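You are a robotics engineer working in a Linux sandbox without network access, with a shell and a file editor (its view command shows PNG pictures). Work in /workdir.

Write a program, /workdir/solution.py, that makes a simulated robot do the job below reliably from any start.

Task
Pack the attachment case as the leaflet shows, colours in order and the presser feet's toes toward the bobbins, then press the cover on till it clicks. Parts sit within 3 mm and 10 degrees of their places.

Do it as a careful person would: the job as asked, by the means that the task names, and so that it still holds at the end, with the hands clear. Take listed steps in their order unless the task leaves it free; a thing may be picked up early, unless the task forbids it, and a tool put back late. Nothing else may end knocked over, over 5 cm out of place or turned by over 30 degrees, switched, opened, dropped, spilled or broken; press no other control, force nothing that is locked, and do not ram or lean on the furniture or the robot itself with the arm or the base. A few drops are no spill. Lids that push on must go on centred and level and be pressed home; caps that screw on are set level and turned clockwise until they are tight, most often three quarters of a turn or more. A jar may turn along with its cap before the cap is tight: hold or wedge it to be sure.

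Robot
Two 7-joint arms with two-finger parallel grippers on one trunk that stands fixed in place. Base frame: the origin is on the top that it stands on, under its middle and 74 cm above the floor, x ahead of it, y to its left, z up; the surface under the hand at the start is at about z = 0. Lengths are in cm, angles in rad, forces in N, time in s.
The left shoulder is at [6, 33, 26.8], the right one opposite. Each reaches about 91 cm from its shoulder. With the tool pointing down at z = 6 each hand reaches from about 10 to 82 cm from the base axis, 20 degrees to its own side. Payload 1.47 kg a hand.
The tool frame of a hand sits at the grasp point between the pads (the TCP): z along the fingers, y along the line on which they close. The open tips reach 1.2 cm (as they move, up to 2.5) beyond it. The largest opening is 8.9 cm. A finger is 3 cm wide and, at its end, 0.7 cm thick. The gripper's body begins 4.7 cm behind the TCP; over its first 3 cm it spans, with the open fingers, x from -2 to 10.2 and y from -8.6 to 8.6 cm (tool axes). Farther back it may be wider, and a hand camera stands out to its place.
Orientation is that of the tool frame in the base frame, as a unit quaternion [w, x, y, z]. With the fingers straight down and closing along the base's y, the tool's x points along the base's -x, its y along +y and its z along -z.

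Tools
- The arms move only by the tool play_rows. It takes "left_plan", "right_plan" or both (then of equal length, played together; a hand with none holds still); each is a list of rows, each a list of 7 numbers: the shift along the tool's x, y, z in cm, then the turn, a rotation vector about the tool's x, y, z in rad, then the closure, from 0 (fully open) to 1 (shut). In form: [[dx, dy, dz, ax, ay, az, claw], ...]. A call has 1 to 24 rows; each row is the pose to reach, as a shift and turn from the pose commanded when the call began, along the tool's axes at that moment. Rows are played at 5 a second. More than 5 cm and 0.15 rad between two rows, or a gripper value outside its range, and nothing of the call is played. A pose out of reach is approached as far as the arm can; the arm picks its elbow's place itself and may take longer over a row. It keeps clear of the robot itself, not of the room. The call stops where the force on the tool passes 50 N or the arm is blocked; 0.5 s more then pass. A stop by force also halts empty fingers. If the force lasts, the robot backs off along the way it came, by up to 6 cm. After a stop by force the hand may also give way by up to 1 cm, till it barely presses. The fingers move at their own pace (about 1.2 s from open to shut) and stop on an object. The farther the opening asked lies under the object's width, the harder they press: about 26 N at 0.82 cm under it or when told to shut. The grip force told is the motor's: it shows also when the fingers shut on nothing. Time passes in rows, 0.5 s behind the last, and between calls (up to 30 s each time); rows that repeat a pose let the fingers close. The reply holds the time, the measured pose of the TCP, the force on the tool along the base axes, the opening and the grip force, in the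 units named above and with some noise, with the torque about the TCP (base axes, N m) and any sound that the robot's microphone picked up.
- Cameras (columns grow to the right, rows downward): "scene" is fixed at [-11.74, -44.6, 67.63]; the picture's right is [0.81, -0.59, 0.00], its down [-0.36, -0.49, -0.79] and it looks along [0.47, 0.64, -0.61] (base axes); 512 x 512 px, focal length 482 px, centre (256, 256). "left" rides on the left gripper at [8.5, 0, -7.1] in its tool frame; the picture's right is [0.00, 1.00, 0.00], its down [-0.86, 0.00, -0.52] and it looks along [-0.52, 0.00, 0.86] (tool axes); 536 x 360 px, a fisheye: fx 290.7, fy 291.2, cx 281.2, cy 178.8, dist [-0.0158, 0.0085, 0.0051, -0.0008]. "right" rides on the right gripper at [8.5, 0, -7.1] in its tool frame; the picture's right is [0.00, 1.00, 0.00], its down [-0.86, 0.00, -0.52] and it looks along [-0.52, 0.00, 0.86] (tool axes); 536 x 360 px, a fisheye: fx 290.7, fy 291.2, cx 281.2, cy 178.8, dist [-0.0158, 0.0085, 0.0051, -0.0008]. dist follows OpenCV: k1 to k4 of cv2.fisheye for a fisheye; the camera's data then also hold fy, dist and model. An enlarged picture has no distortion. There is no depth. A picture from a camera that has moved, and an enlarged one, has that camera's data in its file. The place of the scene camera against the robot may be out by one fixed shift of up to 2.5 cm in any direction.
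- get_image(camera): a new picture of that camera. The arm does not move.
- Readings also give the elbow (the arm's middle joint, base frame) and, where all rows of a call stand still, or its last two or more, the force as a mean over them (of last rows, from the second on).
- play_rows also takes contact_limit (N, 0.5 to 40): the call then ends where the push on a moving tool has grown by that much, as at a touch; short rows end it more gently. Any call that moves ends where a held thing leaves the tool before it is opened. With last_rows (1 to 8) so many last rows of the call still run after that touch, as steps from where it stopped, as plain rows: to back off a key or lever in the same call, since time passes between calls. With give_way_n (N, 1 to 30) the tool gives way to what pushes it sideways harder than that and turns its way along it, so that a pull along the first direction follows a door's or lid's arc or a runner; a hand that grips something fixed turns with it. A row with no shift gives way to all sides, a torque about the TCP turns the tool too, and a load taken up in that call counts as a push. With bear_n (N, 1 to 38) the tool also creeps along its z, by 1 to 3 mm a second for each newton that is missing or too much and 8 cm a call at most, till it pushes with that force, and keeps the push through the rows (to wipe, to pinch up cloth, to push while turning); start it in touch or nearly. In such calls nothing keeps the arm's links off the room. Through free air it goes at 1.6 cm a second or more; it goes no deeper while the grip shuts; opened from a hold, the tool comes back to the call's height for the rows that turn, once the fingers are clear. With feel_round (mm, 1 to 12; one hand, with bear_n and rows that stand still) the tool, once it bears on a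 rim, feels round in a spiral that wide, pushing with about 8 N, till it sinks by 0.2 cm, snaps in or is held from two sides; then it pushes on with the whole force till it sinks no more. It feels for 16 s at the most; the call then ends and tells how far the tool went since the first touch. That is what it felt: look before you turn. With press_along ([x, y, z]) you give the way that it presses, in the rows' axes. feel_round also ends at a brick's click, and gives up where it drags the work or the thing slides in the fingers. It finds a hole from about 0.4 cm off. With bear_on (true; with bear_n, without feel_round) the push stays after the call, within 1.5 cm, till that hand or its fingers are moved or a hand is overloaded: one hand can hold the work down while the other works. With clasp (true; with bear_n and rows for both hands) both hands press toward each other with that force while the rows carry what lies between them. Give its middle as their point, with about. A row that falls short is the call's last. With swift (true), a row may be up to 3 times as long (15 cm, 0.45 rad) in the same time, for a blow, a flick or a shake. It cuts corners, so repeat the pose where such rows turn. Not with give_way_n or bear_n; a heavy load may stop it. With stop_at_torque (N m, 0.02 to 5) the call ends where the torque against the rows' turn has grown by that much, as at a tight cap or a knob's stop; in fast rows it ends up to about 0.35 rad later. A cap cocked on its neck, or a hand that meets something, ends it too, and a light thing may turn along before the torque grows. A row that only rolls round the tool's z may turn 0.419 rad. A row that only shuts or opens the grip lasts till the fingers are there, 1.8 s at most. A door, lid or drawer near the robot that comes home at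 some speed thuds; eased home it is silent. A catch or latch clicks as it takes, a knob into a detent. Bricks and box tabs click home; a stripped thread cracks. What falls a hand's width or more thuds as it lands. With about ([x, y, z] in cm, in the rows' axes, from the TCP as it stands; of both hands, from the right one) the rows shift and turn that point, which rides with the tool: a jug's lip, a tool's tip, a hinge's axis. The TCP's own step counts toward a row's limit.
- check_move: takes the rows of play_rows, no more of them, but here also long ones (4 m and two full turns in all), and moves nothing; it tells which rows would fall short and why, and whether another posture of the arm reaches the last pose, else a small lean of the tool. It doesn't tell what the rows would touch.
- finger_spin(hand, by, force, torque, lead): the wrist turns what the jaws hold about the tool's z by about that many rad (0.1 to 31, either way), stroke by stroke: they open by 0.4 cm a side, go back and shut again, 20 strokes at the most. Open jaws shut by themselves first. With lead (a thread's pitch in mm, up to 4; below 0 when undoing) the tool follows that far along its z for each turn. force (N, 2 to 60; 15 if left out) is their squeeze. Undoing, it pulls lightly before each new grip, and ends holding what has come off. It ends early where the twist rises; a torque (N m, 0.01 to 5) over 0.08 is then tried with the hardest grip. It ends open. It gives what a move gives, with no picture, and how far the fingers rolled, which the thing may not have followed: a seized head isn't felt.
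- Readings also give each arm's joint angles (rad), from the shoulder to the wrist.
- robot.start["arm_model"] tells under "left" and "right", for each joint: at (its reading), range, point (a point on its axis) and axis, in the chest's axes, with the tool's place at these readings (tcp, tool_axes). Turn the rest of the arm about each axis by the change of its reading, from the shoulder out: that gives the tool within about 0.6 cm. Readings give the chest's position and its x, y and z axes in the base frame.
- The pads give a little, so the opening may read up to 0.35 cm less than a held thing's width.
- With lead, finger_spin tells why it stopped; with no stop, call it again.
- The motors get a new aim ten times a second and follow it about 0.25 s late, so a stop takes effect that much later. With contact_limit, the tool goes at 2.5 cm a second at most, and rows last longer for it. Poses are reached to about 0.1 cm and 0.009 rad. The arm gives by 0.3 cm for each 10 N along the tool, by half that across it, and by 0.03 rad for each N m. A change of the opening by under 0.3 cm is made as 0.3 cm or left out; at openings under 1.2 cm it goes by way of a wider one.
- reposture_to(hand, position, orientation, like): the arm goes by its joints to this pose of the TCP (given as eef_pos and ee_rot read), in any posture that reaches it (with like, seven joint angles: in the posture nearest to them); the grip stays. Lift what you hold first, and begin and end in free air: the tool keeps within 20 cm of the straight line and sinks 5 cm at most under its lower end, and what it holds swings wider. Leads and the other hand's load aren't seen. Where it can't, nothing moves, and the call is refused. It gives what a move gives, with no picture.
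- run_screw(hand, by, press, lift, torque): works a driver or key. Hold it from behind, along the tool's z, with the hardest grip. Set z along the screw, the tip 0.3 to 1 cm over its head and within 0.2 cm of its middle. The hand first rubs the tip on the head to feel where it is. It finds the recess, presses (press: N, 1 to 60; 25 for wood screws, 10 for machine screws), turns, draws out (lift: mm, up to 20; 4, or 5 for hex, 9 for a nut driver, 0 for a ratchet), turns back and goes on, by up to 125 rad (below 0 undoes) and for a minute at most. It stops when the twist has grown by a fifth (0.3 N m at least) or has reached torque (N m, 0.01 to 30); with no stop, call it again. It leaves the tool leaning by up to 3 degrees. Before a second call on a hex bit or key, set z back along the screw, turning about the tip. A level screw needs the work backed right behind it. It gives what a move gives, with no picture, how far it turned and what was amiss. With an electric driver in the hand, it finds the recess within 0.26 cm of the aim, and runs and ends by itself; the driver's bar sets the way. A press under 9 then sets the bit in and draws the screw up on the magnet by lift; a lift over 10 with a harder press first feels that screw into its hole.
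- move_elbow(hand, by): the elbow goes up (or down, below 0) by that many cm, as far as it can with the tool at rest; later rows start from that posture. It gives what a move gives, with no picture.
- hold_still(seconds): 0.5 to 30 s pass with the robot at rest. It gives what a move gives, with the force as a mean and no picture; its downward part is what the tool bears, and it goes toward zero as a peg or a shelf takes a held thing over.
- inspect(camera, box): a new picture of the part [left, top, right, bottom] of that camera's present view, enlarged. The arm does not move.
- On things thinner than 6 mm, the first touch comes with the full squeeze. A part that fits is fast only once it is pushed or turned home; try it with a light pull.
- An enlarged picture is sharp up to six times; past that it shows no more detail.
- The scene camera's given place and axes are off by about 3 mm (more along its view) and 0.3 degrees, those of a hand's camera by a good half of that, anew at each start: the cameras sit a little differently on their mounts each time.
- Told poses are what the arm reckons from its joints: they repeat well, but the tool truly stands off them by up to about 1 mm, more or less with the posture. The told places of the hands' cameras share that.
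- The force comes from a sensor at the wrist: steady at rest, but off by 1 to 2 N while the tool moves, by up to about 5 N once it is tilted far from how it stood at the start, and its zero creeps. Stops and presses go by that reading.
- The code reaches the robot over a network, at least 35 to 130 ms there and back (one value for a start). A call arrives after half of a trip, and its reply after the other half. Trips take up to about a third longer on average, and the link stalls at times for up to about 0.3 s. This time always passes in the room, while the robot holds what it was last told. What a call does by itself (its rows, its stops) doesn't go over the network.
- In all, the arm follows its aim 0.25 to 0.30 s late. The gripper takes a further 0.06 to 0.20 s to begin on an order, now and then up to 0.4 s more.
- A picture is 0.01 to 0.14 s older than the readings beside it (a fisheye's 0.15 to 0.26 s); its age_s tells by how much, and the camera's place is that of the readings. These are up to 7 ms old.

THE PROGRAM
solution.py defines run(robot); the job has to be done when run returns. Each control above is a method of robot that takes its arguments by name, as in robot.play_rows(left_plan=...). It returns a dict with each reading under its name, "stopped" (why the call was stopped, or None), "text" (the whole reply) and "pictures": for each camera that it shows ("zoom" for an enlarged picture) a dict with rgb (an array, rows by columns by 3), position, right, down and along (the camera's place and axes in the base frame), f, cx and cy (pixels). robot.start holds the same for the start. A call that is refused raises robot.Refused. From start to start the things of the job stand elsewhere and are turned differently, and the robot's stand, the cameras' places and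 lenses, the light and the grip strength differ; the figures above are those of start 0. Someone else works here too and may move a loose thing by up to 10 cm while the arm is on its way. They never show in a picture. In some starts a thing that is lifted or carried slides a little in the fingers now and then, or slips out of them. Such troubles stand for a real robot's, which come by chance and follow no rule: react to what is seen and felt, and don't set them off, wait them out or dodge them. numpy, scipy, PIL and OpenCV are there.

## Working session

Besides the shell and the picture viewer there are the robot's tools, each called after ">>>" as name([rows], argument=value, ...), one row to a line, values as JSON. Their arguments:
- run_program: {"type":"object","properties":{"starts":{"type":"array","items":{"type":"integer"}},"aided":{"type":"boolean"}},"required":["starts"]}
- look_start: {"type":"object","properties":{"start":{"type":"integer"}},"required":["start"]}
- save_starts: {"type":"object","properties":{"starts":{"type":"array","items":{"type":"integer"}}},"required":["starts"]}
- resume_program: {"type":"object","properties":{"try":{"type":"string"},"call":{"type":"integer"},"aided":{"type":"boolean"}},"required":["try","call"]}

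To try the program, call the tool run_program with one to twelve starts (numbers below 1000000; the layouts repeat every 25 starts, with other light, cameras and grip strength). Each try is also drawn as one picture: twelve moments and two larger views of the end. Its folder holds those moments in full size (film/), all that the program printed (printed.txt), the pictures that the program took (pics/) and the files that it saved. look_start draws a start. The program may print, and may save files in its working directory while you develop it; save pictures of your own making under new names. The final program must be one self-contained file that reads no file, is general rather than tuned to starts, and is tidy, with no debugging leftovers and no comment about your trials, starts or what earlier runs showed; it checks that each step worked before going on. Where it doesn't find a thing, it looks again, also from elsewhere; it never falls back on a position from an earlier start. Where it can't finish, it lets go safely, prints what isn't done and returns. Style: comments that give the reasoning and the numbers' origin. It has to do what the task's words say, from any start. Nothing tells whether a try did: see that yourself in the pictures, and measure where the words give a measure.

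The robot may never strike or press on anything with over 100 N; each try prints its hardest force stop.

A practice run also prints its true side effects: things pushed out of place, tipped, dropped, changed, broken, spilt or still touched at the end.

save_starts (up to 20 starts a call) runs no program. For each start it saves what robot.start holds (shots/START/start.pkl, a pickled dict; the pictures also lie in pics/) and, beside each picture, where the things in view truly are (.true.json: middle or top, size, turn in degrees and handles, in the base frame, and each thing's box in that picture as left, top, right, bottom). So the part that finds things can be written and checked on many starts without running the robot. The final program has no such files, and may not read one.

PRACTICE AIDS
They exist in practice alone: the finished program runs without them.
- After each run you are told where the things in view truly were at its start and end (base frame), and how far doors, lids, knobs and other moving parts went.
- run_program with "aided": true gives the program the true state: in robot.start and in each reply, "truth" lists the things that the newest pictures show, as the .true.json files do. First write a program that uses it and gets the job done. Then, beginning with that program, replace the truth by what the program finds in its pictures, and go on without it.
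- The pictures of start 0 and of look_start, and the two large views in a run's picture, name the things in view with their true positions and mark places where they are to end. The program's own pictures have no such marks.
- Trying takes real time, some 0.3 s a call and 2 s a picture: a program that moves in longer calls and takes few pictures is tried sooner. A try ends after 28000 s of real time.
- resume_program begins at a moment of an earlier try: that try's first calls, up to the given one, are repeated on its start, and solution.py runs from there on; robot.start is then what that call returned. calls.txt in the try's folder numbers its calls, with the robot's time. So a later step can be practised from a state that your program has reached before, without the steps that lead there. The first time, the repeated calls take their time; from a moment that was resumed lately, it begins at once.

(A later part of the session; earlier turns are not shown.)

```bash
cd /workdir && cat src/i_job.py src/z_debug.py ex/stat.py ex/drops.py lib.py dev.py
```

```text
# ----------------------------------------------------------------------------
# The job
# ----------------------------------------------------------------------------

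SQUEEZE = 0.8  # asked under a part's width, this gives the full 26 N
TILTS = (0, 0.3, -0.3, 0.55, -0.55)


class Job:
    def __init__(self, robot):
        self.arms = [Arm(robot, name) for name in ("left", "right")]
        _ST["arms"] = self.arms  # DBG
        self.scout = Scout(self.arms)
        self.room, self.planner = self.scout.room, Planner(self.scout)
        self.parts, self.cover, self.case = self.scout.parts, self.scout.cover, self.scout.case
        self.last_seen = None

    def begin(self):
        tag("start")  # DBG
        for arm in self.arms:
            self.room.widen(Chart(arm.view(arm.robot.start["pictures"][arm.name])))
            arm.follow(between(arm.T, shifted(arm.T, (HIGH - arm.T[2, 3]) * EZ), 4.5))
            # At its highest the elbow stands in line between shoulder and hand, away from the walls.
            arm.read(arm.robot.move_elbow(hand=arm.name, by=15))
        self.scout.survey()

    def pack(self, part):
        """Does steps until the part sits in its seat; gives up after eight mishaps or detours."""
        for _ in range(8):
            try:
                if part.T is None or self.case.T is None:
                    self.scout.survey(self.last_seen)
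                if part.T is None or self.case.T is None:
                    return
                self.step(part)
                if part.packed:
                    return
            except Mishap as trouble:
                print(f"{part.name}: {trouble}")
                log("MISHAP", part.name, trouble)  # DBG

    def step(self, part):
        """Takes the part to its seat or, if no one grip can do that, to a better place on the table."""
        log("==", part.name, part.T[:3, 3])  # DBG
        turns = np.arange(0, 2 * PI - 0.01, part.alike or PI / 2)
        seats = [self.case.T @ part.seat @ pose(turn=turn * EZ) for turn in turns]
        choice = self.planner.choose(part, seats, TILTS if part is self.cover else (0,))
        to_seat = choice is not None
        choice = choice or self.planner.choose(part, self.planner.free_places(part), TILTS)
        if choice is None:
            raise Mishap("no arm can take it where it lies")
        plan = self.pick(*choice)
        self.bring(plan)
        if to_seat:
            self.seat(plan)
        else:
            self.set_down(plan)

    def lost(self, part, point, why):
        self.scout.lose(part)
        self.last_seen = point
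        return Mishap(why)

    def pick(self, plan, way):
        """Takes hold of the part; returns the plan with the grip as it came out."""
        arm, part, grip, _ = plan
        arm.asked, arm.parked = min(grip.width + SPARE, OPEN), False
        arm.follow(way)
        before = part.T
        if not self.see_again(arm, part):
            raise self.lost(part, before[:3, 3], "it is not where it was")
        if not part.alike:
            part.T = upright(*part.T[:3, 3], yaw_of(before))
        take = part.T @ grip.tool
        if self.planner.crowding(take, arm.asked, [part]) == np.inf:
            raise Mishap("it lies otherwise than it seemed from afar")
        arm.land(backed(take, HOVER - 1))
        if arm.play(between(arm.T, take, 0.5) + [take], contact_limit=5):
            arm.follow(between(arm.T, backed(take, HOVER), 1.5))
            raise Mishap("the fingers met something on their way down")
        arm.set_gap(grip.width - SQUEEZE)
        log("gripped", arm.gap, (inverse(take) @ arm.T)[:3, 3], arm.force)  # DBG
        if abs(arm.gap - grip.width + 0.1) > 0.3:
            arm.set_gap(grip.width + SPARE)
            arm.follow(between(arm.T, backed(take, HOVER), 1.5))
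            raise self.lost(part, before[:3, 3], "the jaws did not close on it")
        # The jaws have drawn it to their middle, and square if they close on flat sides.
        tool = grip.tool @ pose((inverse(take) @ arm.T)[:3, 3] * (1, 0, 1))
        return plan._replace(grip=grip._replace(tool=tool))

    def see_again(self, arm, part):
        if part is self.cover:
            return self.scout.see_cover(arm, 1.2)
        tag(("pick", part.name, part.T))  # DBG
        view = arm.zoom(apply(part.T, part.middle), 4)
        score, T = locate(part, view, part.T[:3, 3], 1.5)
        log("pick fit", view.n, "%.2f" % score, T is not None and ((T - part.T)[:3, 3], round(wrap(yaw_of(T) - yaw_of(part.T)), 2)))  # DBG
        if score < 0.4:
            return False
        if part.alike:
            T = T @ pose(turn=part.alike * round(wrap(yaw_of(part.T) - yaw_of(T)) / part.alike) * EZ)
        part.T, part.merit = T, 1.0
        return True

    def holding(self, plan):
        """Goes on only if the jaws are still held apart by the part."""
        arm, part, grip, _ = plan
        if arm.gap < grip.width - 0.45 or "left the tool" in (arm.stopped or ""):
            point = (arm.T @ inverse(grip.tool))[:3, 3]
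            log("DROP", part.name, point, arm.gap)  # DBG
            tag("drop"); arm.zoom(point * (1, 1, 0), 7)  # DBG
            raise self.lost(part, point, "it slipped out of the fingers")

    def move_loaded(self, plan, move, *arguments):
        try:
            move(*arguments)
        finally:
            self.holding(plan)

    def bring(self, plan):
        arm = plan.arm
        start = lifted(arm.T)
        way = self.planner.carry(plan, start, arm.solve(arm.joints, start, 0))
        if way is None:
            raise Mishap("no way was found to carry it")
        log("carry", len(way[0]), "top", max(T[2, 3] for T in way[0]) - arm.T[2, 3])  # DBG
        self.move_loaded(plan, arm.follow, between(arm.T, start, 0.7) + way[0])

    def release(self, plan, back):
        plan.arm.set_gap(plan.grip.width + LOOSE)
        plan.arm.follow(between(plan.arm.T, backed(plan.arm.T, back), 1.2))

    def set_down(self, plan):
        arm, part, grip, goal = plan
        arm.play(between(arm.T, shifted(goal @ grip.tool, -0.3 * EZ), 0.2), contact_limit=3)
        part.T = goal
        self.release(plan, HOVER)

    def seat(self, plan):
        arm, part, grip, goal = plan
        on_case = inverse(self.case.T) @ goal
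        on_case = part.seat @ pose(turn=round(yaw_of(on_case) / (PI / 2)) * PI / 2 * EZ)
        rim = 0.6 if part is self.cover else (PEG_TOP if part.seat[2, 3] == FOAM_TOP else FOAM_TOP) - part.seat[2, 3]
        for attempt in range(3):
            held = self.look_at_seat(plan)
            target = self.case.T @ on_case @ inverse(held)
            self.move_loaded(plan, arm.land, shifted(target, (rim + 0.3 + 4.2 * (part is self.cover)) * EZ))
            if part is self.cover:
                self.move_loaded(plan, arm.land, shifted(target, (rim + 0.3) * EZ))
            arm.play(between(arm.T, shifted(target, -0.4 * EZ), 0.1), contact_limit=2.5)
            short = arm.T[2, 3] - target[2, 3]
            log("probe", part.name, "short %.2f" % short, "side", (arm.T - target)[:2, 3], arm.force)  # DBG
            self.holding(plan)
            if short < (0.3 if part is self.cover else 0.17):
                break
            tag(("rim", part.name, held)); arm.zoom(apply(arm.T @ held, part.middle), 3)  # DBG
            self.move_loaded(plan, arm.follow, between(arm.T, self.planner.over(plan), 1.0))
        part.T = self.case.T @ on_case
        if part is self.cover:
            self.press(plan)
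        self.release(plan, 3.5)
        part.packed = True
        self.check(arm, part)

    def look_at_seat(self, plan):
        """Finds the case and the part's pose in the tool frame from one stand, so that the arm's errors cancel."""
        arm, part, grip, goal = plan
        held = inverse(grip.tool)
        tag(("seat", part.name, held))  # DBG
        view = arm.zoom(goal[:3, 3], 14 if part is self.cover else 8)
        if part is not self.cover:
            view.screens.append((part.body, arm.T @ held))
        if self.scout.fit_case(view, self.case.T) is None:
            raise Mishap("the case is not where it was")
        tag(("held", part.name, held))  # DBG
        if part is not self.cover:
            view = arm.zoom(apply(arm.T @ held, part.middle), 3)
        else:
            view.screens = view.screens[:1]
        frame = arm.T @ pose((0, 0, tip_reach(grip.width)))
        spin = 0.1 if part.holds[0][0] is None and part.alike else 0.004
        starts = [shifted(arm.T @ held, frame[:3, 0] * dx) for dx in (0, -0.12, 0.12)]
        fits = [fit(part.shape, T, view, (0.15, 0.08, 0.01, 0.004, 0.006, spin), 0.08, frame) for T in starts]
        score, T = max(((support(part.shape, T, view), T) for T in fits), key=lambda pair: pair[0])
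        D = inverse(frame) @ T @ inverse(arm.T @ held) @ frame  # DBG
        log("held fit", view.n, "%.2f" % score, D[:3, 3], turn_of(D))  # DBG
        return inverse(arm.T) @ T

    def check(self, arm, part):
        tag(("after", part.name, part.T))  # DBG
        view = arm.zoom(apply(part.T, part.middle), 14 if part is self.cover else 3.5)
        T = fit(part.shape, part.T, view, (0.1, 0.1, 0.02, 0.005, 0.005, 0.05), 0.1)
        D = inverse(part.T) @ T  # DBG
        log("after", view.n, part.name, "%.2f" % support(part.shape, T, view), D[:3, 3], turn_of(D))  # DBG

    def press(self, plan):
        arm = plan.arm
        for limit in (25, 33, 40):
            arm.play(between(arm.T, shifted(arm.T, -1.8 * EZ), 0.1), contact_limit=limit)
            log("press", limit, arm.T[:3, 3], arm.force, arm.heard)  # DBG
            if "snap" in arm.heard or "click" in arm.heard:
                return

    def finish(self):
        for arm in self.arms:
            arm.parked = False
            self.planner.park(arm)


def run(robot):
    job = Job(robot)
    job.begin()
    for part in job.parts:
        job.pack(part)
    if all(part.packed for part in job.parts):
        job.pack(job.cover)
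    job.finish()
    print("not done:", [t.name for t in job.parts + [job.cover] if not t.packed])


import pickle as _pk
_LF = open("log.txt", "w"); _PF = open("z.pkl", "wb"); _ST = {"tag": "", "n": 0, "arms": []}
np.set_printoptions(suppress=True, linewidth=200, precision=3)
def log(*a):
    print("%6.1f" % max([x.time for x in _ST["arms"]] + [0]), *a, file=_LF, flush=True)
def tag(t): _ST["tag"] = t
def keep(arm, view):
    p = {k: v for k, v in view.data.items() if k != "rgb"}
    p.update(png=cv2.imencode(".png", view.data["rgb"])[1], tag=_ST["tag"], T=arm.T, mount=arm.mount, gap=arm.gap, arm=arm.name, q=arm.joints, n=_ST["n"], time=arm.time)
    view.n = _ST["n"]; _ST["n"] += 1
    _pk.dump(p, _PF); _PF.flush()

import traceback
_sv = Scout.survey
def _survey(self, near=None):
    if near is None: return _sv(self, near)
    lk = self.lookouts
    self.lookouts = lambda n: list(lk(n))[:3]
    try: return _sv(self, near)
    finally: del self.lookouts
Scout.survey = _survey
def run(robot):
    job = Job(robot)
    job.begin()
    for part in job.parts + [job.cover]:
        try: job.pack(part)
        except Exception: log(traceback.format_exc()); print("EXC", part.name); break
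    job.finish()
    print("not done:", [t.name for t in job.parts + [job.cover] if not t.packed])

import traceback
_rng = np.random.default_rng(1)
def _truth(robot, arm):
    r = robot.get_image(camera=arm.name)
    return r.get("truth", [])
def run(robot):
    job = Job(robot)
    job.begin()
    rng = np.random.default_rng(int(abs(job.parts[0].T[0, 3]) * 1000))
    order = list(rng.permutation(13))
    for k, i in enumerate(order):
        part = job.parts[i]
        try:
            if k < 4:
                job.pack(part); continue
            if part.T is None: continue
            on_case = k >= 9
            c = job.planner.choose(part, job.planner.free_places(part), (0,))
            if c is None: continue
            plan = job.pick(*c); arm = plan.arm
            if on_case:
                p = apply(job.case.T, (rng.uniform(-8, 8), rng.uniform(-5, 4), 0))
            else:
                p = plan.goal[:3, 3]
            goal = hand_pose((p[0], p[1], 9.5 if on_case else 6.0), arm.bearing(pose(p)) + PI + rng.uniform(-1, 1), rng.uniform(0.55, 0.9))
            s = lifted(arm.T)
            way = job.room.route(arm, s, arm.solve(arm.joints, s, 0), goal, load_points(part, plan.grip), 0, [part])
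            if way is None:
                job.release(plan, 5); continue
            arm.follow(between(arm.T, s, 0.7) + way[0])
            arm.set_gap(OPEN); part.T = None
            for tw, tilt, d in ((0, 0.45, 30), (1.2, 0.2, 18)):
                T = hand_pose((0, 0, 0), arm.bearing(pose(p)) + PI + tw * (1 if arm.twist(arm.T) > 0 else -1), tilt)
                aim = apply(job.case.T, EZ) if on_case and not tw else p
                T = shifted(T, aim - apply(T @ MOUNT, d * EZ))
                if not travel(job.room, arm, T): continue
                tr = _truth(robot, arm)
                key = part.name.split()[-1] if "bobbin case" != part.name else part.name
                cands = [t for t in tr if t["name"].endswith(key if "foot" not in key else part.name) and all(q.T is None or norm(q.T[:2, 3] - t["centre"][:2]) > 1 for q in job.parts)]
                if not cands: continue
                t = min(cands, key=lambda t: norm(np.array(t["centre"]) - p)); p = np.array(t["centre"])
                info = dict(i=int(i), name=part.name, truth=t, case=job.case.T, packed=[q.packed for q in job.parts], known=[q.T for q in job.parts], on_case=on_case)
                log("fell", part.name, on_case, t)
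                tag(("whole", info)); arm.look()
                if on_case and not tw: tag(("case", info)); arm.zoom(apply(job.case.T, EZ), 13)
                tag(("fallen", info)); arm.zoom(p + rng.uniform(-0.6, 0.6, 3) * (1, 1, 0), 4.5)
            b = Part("x", part.shape, (0, 0, 0), 0, [], (0, 0, 0)); b.body = Shape(1); b.body.box(0, 0, 4, 4, 0, p[2] + 2); b.T = upright(p[0], p[1], 0); job.room.things.append(b)
        except Exception: log(traceback.format_exc())
    job.finish()
import os
os.environ["OMP_NUM_THREADS"]=os.environ["OPENBLAS_NUM_THREADS"]="1"
import glob
for f in sorted(glob.glob('/workdir/src/[a-y]_*.py')): exec(compile(open(f).read(),f,'exec'))
from dev import load,truth,montage,pickle,json
_a=0.5428
M0=pose((8.5,0,-7.1));M0[:3,:3]=np.array([[0,1,0],[-np.cos(_a),0,-np.sin(_a)],[-np.sin(_a),0,np.cos(_a)]]).T
def mkview(p,fix=np.eye(4)):
    T=pose(p['tp']);T[:3,:3]=p['tR']
    V=View(p,T@M0@fix,[(gripper_shape(p.get('gap',8.9)),T)]);V.tool=T
    return V
def draw(V,items,gain=1.4):
    im=np.clip(V.image*gain,0,255).astype(np.uint8).copy()
    for S,T in items:
        P,uv,n,w=V.edges_of(S,T)
        if not len(P): continue
        sl=np.hypot(1.0,0.015*V.scale_at(T[:3,3]));o,st=V.nearest_edges(uv,n,sl);g=st*np.exp(-(o/sl)**2/2)
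        for (u,v),a,b in zip(uv,g,w): cv2.circle(im,(int(u*16+.5),int(v*16+.5)),20 if b>.3 else 10,(255,0,0) if a<.3 else (0,255,255),-1,cv2.LINE_AA,4)
    return im
def pics(run):
    out=[];f=open(f'/workdir/runs/{run}/z.pkl','rb')
    while True:
        try:p=pickle.load(f)
        except EOFError:break
        p['rgb']=cv2.imdecode(p.pop('png'),1);out.append(p)
    return out
def pv(p,mount=None):
    V=View(p,p['T']@(p['mount'] if mount is None else mount),[(gripper_shape(p['gap']),p['T'])]);V.tool=p['T'];return V
def log(*a):pass
def tag(*a):pass
np.set_printoptions(suppress=True,linewidth=200,precision=3)
class FakeRobot:
    def __init__(s,n): s.start=load(n)
_ST={'arms':[]}
import pickle,json,numpy as np,cv2
def load(s): return pickle.load(open(f'/workdir/shots/{s}/start.pkl','rb'))
def truth(s):
    T={}
    for c in ['scene','left','right']:
        for t in json.load(open(f'/workdir/shots/{s}/pics/000_{c}.true.json'))['things']:
            T[(t['name'],tuple(t['centre']))]=t
    return list(T.values())
def project(p,X):
    X=np.asarray(X,float)
    d=X-np.asarray(p['position'])
    x=d@np.asarray(p['right']);y=d@np.asarray(p['down']);z=d@np.asarray(p['along'])
    if p.get('model')=='fisheye':
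        r=np.hypot(x,y)+1e-12; th=np.arctan2(r,z); k=p['dist']; t2=th*th
        td=th*(1+t2*(k[0]+t2*(k[1]+t2*(k[2]+t2*k[3]))))
        return np.stack([p['cx']+p['f']*td*x/r,p['cy']+p['fy']*td*y/r],-1)
    return np.stack([p['cx']+p['f']*x/z,p['cy']+p.get('fy',p['f'])*y/z],-1)
def sample(p,X):
    uv=project(p,X).astype(np.float32)
    return cv2.remap(p['rgb'],uv[...,0],uv[...,1],cv2.INTER_CUBIC)
def readpic(path):
    p=json.load(open(path.replace('.png','.json')))
    p={k:(np.array(v) if isinstance(v,list) else v) for k,v in p.items()}
    p['rgb']=cv2.imread(path)[...,::-1].copy()
    return p
def montage(ims,cols,path,size=None):
    if size: ims=[cv2.resize(i,size,interpolation=cv2.INTER_AREA) for i in ims]
    h=max(i.shape[0] for i in ims);w=max(i.shape[1] for i in ims)
    rows=(len(ims)+cols-1)//cols
    m=np.zeros((rows*h,cols*w,3),np.uint8)
    for k,i in enumerate(ims):
        if i.ndim==2: i=np.dstack([i]*3)
        m[k//cols*h:k//cols*h+i.shape[0],k%cols*w:k%cols*w+i.shape[1]]=i
    cv2.imwrite(path,m[...,::-1])
```

```bash
cd /workdir && cat t_tumble.py t_odd.py t_held.py t_leaf.py
```

```text
from lib import *
from scipy.spatial import ConvexHull
import time,sys
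def lowest(shape,T): return apply(T,np.vstack(list(shape.corners())))[:,2].min()
def stances(part, leaning):
    points = np.vstack(list(part.shape.corners()))
    hull = ConvexHull(points)
    a,b,c = np.moveaxis(points[hull.simplices],1,0)
    downs = hull.equations[np.argsort(-norm(np.cross(b-a,c-a))),:3]
    if leaning:
        k=np.arange(60); z=1-(2*k+1)/60
        downs=np.vstack([downs,np.c_[np.sqrt(1-z*z)*np.cos(2.4*k),np.sqrt(1-z*z)*np.sin(2.4*k),z]])
    rnd=part.holds[0][0] is None
    if rnd: downs=np.c_[norm(downs[:,:2]),0*downs[:,0],downs[:,2]]
    elif part.alike<2*PI: downs=downs*np.where(downs[:,:1]+0.3*downs[:,1:2]<0,(-1,-1,1),1)
    kept=[]
    for d in downs:
        if all(d@o<np.cos(0.25) for o in kept): kept.append(d)
    out=[]
    for d in kept:
        T=pose(turn=unit(np.cross(d,-EZ)+1e-9*EY)*np.arccos(np.clip(-d[2],-1,1)))@pose(-part.middle)
        out.append(shifted(T,-lowest(part.shape,T)*EZ))
    return out
def tumbled(part,view,near,floor,leaning):
    st=stances(part,leaning)
    poses=[upright(*near[:2],floor,yaw)@S for S in st for yaw in np.arange(24)*PI/12]
    best=[]
    found=scan(part.shape,poses,view,1.3,0.16)
    picked=[]
    for sc,T in found:
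        if all(norm(T[:3,3]-o[:3,3])>0.3 or (norm(turn_of(inverse(o)@T))>0.4 and (part.holds[0][0] is not None or T[:3,2]@o[:3,2]<0.95)) for o in picked): picked.append(T)
        if len(picked)>=(16 if leaning else 8): break
    for T in picked:
        for reach in (0.2,0.08):
            frame=pose(apply(T,part.middle))
            T=fit(part.shape,T,view,(0.15,0.15,0.05 if floor==0 else 0.15,0.12,0.12,0.15),reach,frame)
            ray=frame[:3,3]-view.eye
            if floor==0: T=shifted(T,-ray/ray[2]*lowest(part.shape,T))
        best.append((merit(part,T,view),T))
    return len(st),sorted(best,key=lambda p:-p[0])
if __name__=='__main__':
    D=[p for p in pickle.load(open('v/fall.pkl','rb')) if p['tag'][0]=='fallen']
    parts=job_parts(); ims=[]; rng=np.random.default_rng(0)
    for i,p in enumerate(D):
        inf=p['tag'][1]; part=parts[inf['i']]; V=pv(p); tr=inf['truth']; c=np.array(tr['centre'])
        l=apply(inverse(inf['case']),c); floor=FOAM_TOP if abs(l[0])<10.5 and abs(l[1])<7.3 else 0
        near=c+rng.uniform(-.7,.7,3)
        line=''
        for leaning in (0,1):
            t=time.time(); n,b=tumbled(part,V,near,floor,leaning); s,T=b[0]
            tilt=np.degrees(lean_of(T)); other=[x[0] for x in b if x[1][:3,2]@T[:3,2]<0.85][:1]
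            line+=' | n%2d %.1fs m %.2f (2nd %.2f) tilt %3.0f d %s'%(n,time.time()-t,s,(other+[0])[0],tilt,(apply(T,np.mean(part.shape.bounds,0))-c).round(1))
        print(i,part.name[:12],tr['tilt'],floor,line,flush=True)
        ims.append(cv2.resize(draw(V,[(part.shape,T)])[90:446,90:446],(200,200),interpolation=cv2.INTER_AREA))
    montage(ims,8,'v/a.png')
from lib import *
D=pickle.load(open('v/fall.pkl','rb'))
F=[p for p in D if p['tag'][0]=='fallen']
p=F[31];V=pv(p);print('pack31 hsv',cv2.cvtColor(V.smooth/255,cv2.COLOR_RGB2HSV)[260:280,260:280].mean((0,1)), 'table',cv2.cvtColor(V.smooth/255,cv2.COLOR_RGB2HSV)[20:60,20:60].mean((0,1)))
def slab(part,z0,z1,more):
    s=Shape(1);kind,x,y,a,b,_,_=part.shape.solids[0]
    if kind=='cone': s.cone(0,0,a+more,a+more,z0,z1)
    else: s.box(0,0,2*(a+more),2*(b+more),z0,z1)
    return s
def strays(view,T,parts):
    foam=Shape(1);foam.box(0,0,19.2,12.8,FOAM_TOP,FOAM_TOP)
    foam=silhouette(foam,T,view);floors=np.zeros_like(foam);free=~silhouette(gripper_shape(8.9),view.tool,view,0.1) if 0 else np.ones_like(foam)
    for part in parts:
        at=T@part.seat; depth=FOAM_TOP-part.seat[2,3]
        if part.packed: free&=~silhouette(part.shape,at,view,0.25)
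        if depth:
            foam&=~silhouette(slab(part,depth,depth,0.25),at,view)
            floors|=silhouette(slab(part,0,0,-0.1),at,view)&silhouette(slab(part,depth,depth,-0.1),at,view)
        else:
            peg=Shape(1);peg.cone(0,0,0.45,0.45,0,1.1);foam&=~silhouette(peg,at,view)
    tint=tints(view.smooth);odd=np.zeros(foam.shape,np.float32)
    for region,spread in((foam&free,(0.1,0.2,0.45)),(floors&free,(0.08,0.14,0.5))):
        if region.any(): odd[region]=np.clip(norm((tint[region]-np.median(tint[region],0))/spread)-0.7,0,1)
    return odd,foam&free,floors&free
ims=[]
for p in D:
    if p['tag'][0]!='case':continue
    inf=p['tag'][1];parts=job_parts()
    for q,k in zip(parts,inf['packed']):q.packed=k
    V=pv(p);s,T=refine(case_shape(parts),inf['case'],V,1.2,0.06)
    odd,a,b=strays(V,T,parts);sc=V.scale_at(T[:3,3]);st=cv2.GaussianBlur(odd,(0,0),0.6*sc)
    pk=(st==cv2.dilate(st,np.ones((int(3*sc),)*2,np.uint8)))&(st>0.04)
    im=np.clip(V.image*1.4,0,255).astype(np.uint8);im2=np.dstack([odd*255,a*60,b*120]).astype(np.uint8)
    for v,u in zip(*np.nonzero(pk)): cv2.putText(im2,'%.2f'%st[v,u],(int(u),int(v)),0,0.8,(255,255,0),2)
    print(inf['name'],'%.2f'%s,im.shape)
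    ims+=[cv2.resize(im,(380,300)),cv2.resize(im2,(380,300))]
montage(ims,4,'v/a.png')
from lib import *
import collections
parts={p.name:p for p in job_parts()}
R=collections.defaultdict(list);H=[]
for r in ['015_start%d'%s for s in (1,2,3,4)]+['016_start%d'%s for s in (2,10,13,16,18)]:
    for p in pics(r):
        if isinstance(p['tag'],str) or p['tag'][0] not in('held','after','pick') or p['tag'][1]=='cover':continue
        H.append(p)
        if p['tag'][0]!='held':continue
        part=parts[p['tag'][1]];held=p['tag'][2];V=pv(p);T0=p['T']@held
        frame=p['T']@pose((0,0,tip_reach(p['gap'])))
        spin = 0.1 if part.holds[0][0] is None and part.alike else 0.004
        a=max((fit(part.shape,shifted(T0,frame[:3,0]*dx),V,(0.15,0.08,0.01,0.004,0.006,spin),0.08,frame) for dx in(0,-.12,.12)),key=lambda T:support(part.shape,T,V))
        b=fit(part.shape,a,V,(0.4,0.08,0.4,0.004,0.006,spin),0.05,frame)
        c=fit(part.shape,a,V,(0.4,0.08,0.4,0.004,0.15,spin),0.05,frame)
        d=lambda T:inverse(frame)@T@inverse(T0)@frame
        R[part.name.split()[-1] if 'foot' not in part.name else part.name].append([support(part.shape,a,V),d(a)[0,3],support(part.shape,b,V),d(b)[2,3],support(part.shape,c,V),d(c)[2,3],turn_of(d(c))[1]])
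pickle.dump(H,open('v/held.pkl','wb'))
for k,v in R.items(): v=np.array(v);print(k,len(v),'\n  mean',v.mean(0).round(2),'sd',v.std(0).round(2),'min',v.min(0).round(2),'max',v.max(0).round(2))
def ripple(V,T,n,half):
    pts=np.array([0,0,.75])+n*half+np.linspace(-1.7,1.7,70)[:,None]*EX
    if (T[:3,:3]@n)@unit(V.eye-apply(T,pts[35]))<0.3: return -1
    P=apply(T,pts);s=V.sees(P)
    if s.sum()<30:return -2
    g=np.log(V.sample(V.pixels(P)[None])[0].min(1)+3)
    return abs(g-gaussian_filter1d(g,6))[s].mean()
for p in H:
    if 'pack' in p['tag'][1] and p['tag'][0]!='held':
        V=pv(p);T=p['tag'][2]
        if p['tag'][0]=='pick': T=locate(parts[p['tag'][1]],V,T[:3,3],1.5)[1]
        print(p['tag'][:2],np.round([ripple(V,T,n,h) for n,h in((EZ,.75),(EY,1.1),(-EY,1.1))],3))
F=[p for p in pickle.load(open('v/fall.pkl','rb')) if p['tag'][0]=='fallen']
for i in (11,12,18,19,31):
    p=F[i];V=pv(p);part=parts['purple needle pack'];part.hue=295;T=locate(part,V,np.array(p['tag'][1]['truth']['centre']),1.5)[1];print(i,ripple(V,T,EZ,.75))
for p in pics('015_start3')+pics('016_start18'):
    if not isinstance(p['tag'],str) and p['tag'][0]=='speck':
        for k in('orange needle pack','purple needle pack'):
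            V=pv(p)
            if hued(V,parts[k].hue).mean()>0.04:
                s,T=locate(parts[k],V,p['tag'][1],2)
                if s>.5:print('far',k,round(s,2),norm(V.eye-T[:3,3]).round(),ripple(V,T,EZ,.75))
from lib import *
import sys,time
def spot2(charts, low, high):
    def weights(x, y):
        return (1.0 * within(x, y - 1.25, 42, 2) - within(x, y + 1.25, 42, 2)
                - 4.0 * within(abs(x) - 23, y - 1.25, 3, 2))
    paper = [c.seen & ~c.table & (c.tint[..., 2] > c.green[2] - 0.25) for c in charts]
    evidence = sum(1.0 * p - c.table for p, c in zip(paper, charts)) / np.maximum(sum(c.seen for c in charts), 1)
    evidence *= ((charts[0].points[..., :2] > low) & (charts[0].points[..., :2] < high)).all(-1)
    out=[]
    for k in range(6):
        score, T = match(evidence, weights, 26, np.arange(144) * PI / 72)[0]
        if score<0.4: break
        x,y,_=np.moveaxis(apply(inverse(T),cell_points(0)),-1,0)
        evidence[within(x,y,42,5)]=0
        for reach in (1.5, 0.6):
            for chart in charts:
                T = fit(leaflet_shape(), T, chart.view, (0.5, 0.3, 0.01, 1e-4, 1e-4, 0.01), reach)
        w=[c.view.edges_of(leaflet_shape(),T)[3].sum() for c in charts]
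        s=[support(leaflet_shape(),fit(leaflet_shape(), T, c.view, (0.3, 0.3, 0.3, 0.005, 0.005, 0.005), 0.6),c.view) for c in charts]
        print('   %.2f'%score,T[:2,3],'%.1f'%np.degrees(yaw_of(T)),'sup %.2f'%np.average(s,weights=np.array(w)+1e-6),np.array(s),np.array(w).round())
for r in sys.argv[1:]:
    n=int(r.split('start')[1])
    P=pics(r); S=[p for p in P if p['tag']=='survey' and p.get('model')=='fisheye'][:4]
    tr={t['name']:t for t in truth(n)}
    c=tr['attachment case']['centre']
    print(r,[(t['centre'],t.get('turned_deg')) for k,t in tr.items() if 'leaflet' in k])
    spot2([Chart(pv(p)) for p in S],(-np.inf,c[1]-99),(c[0]+36,c[1]+62.5))
```

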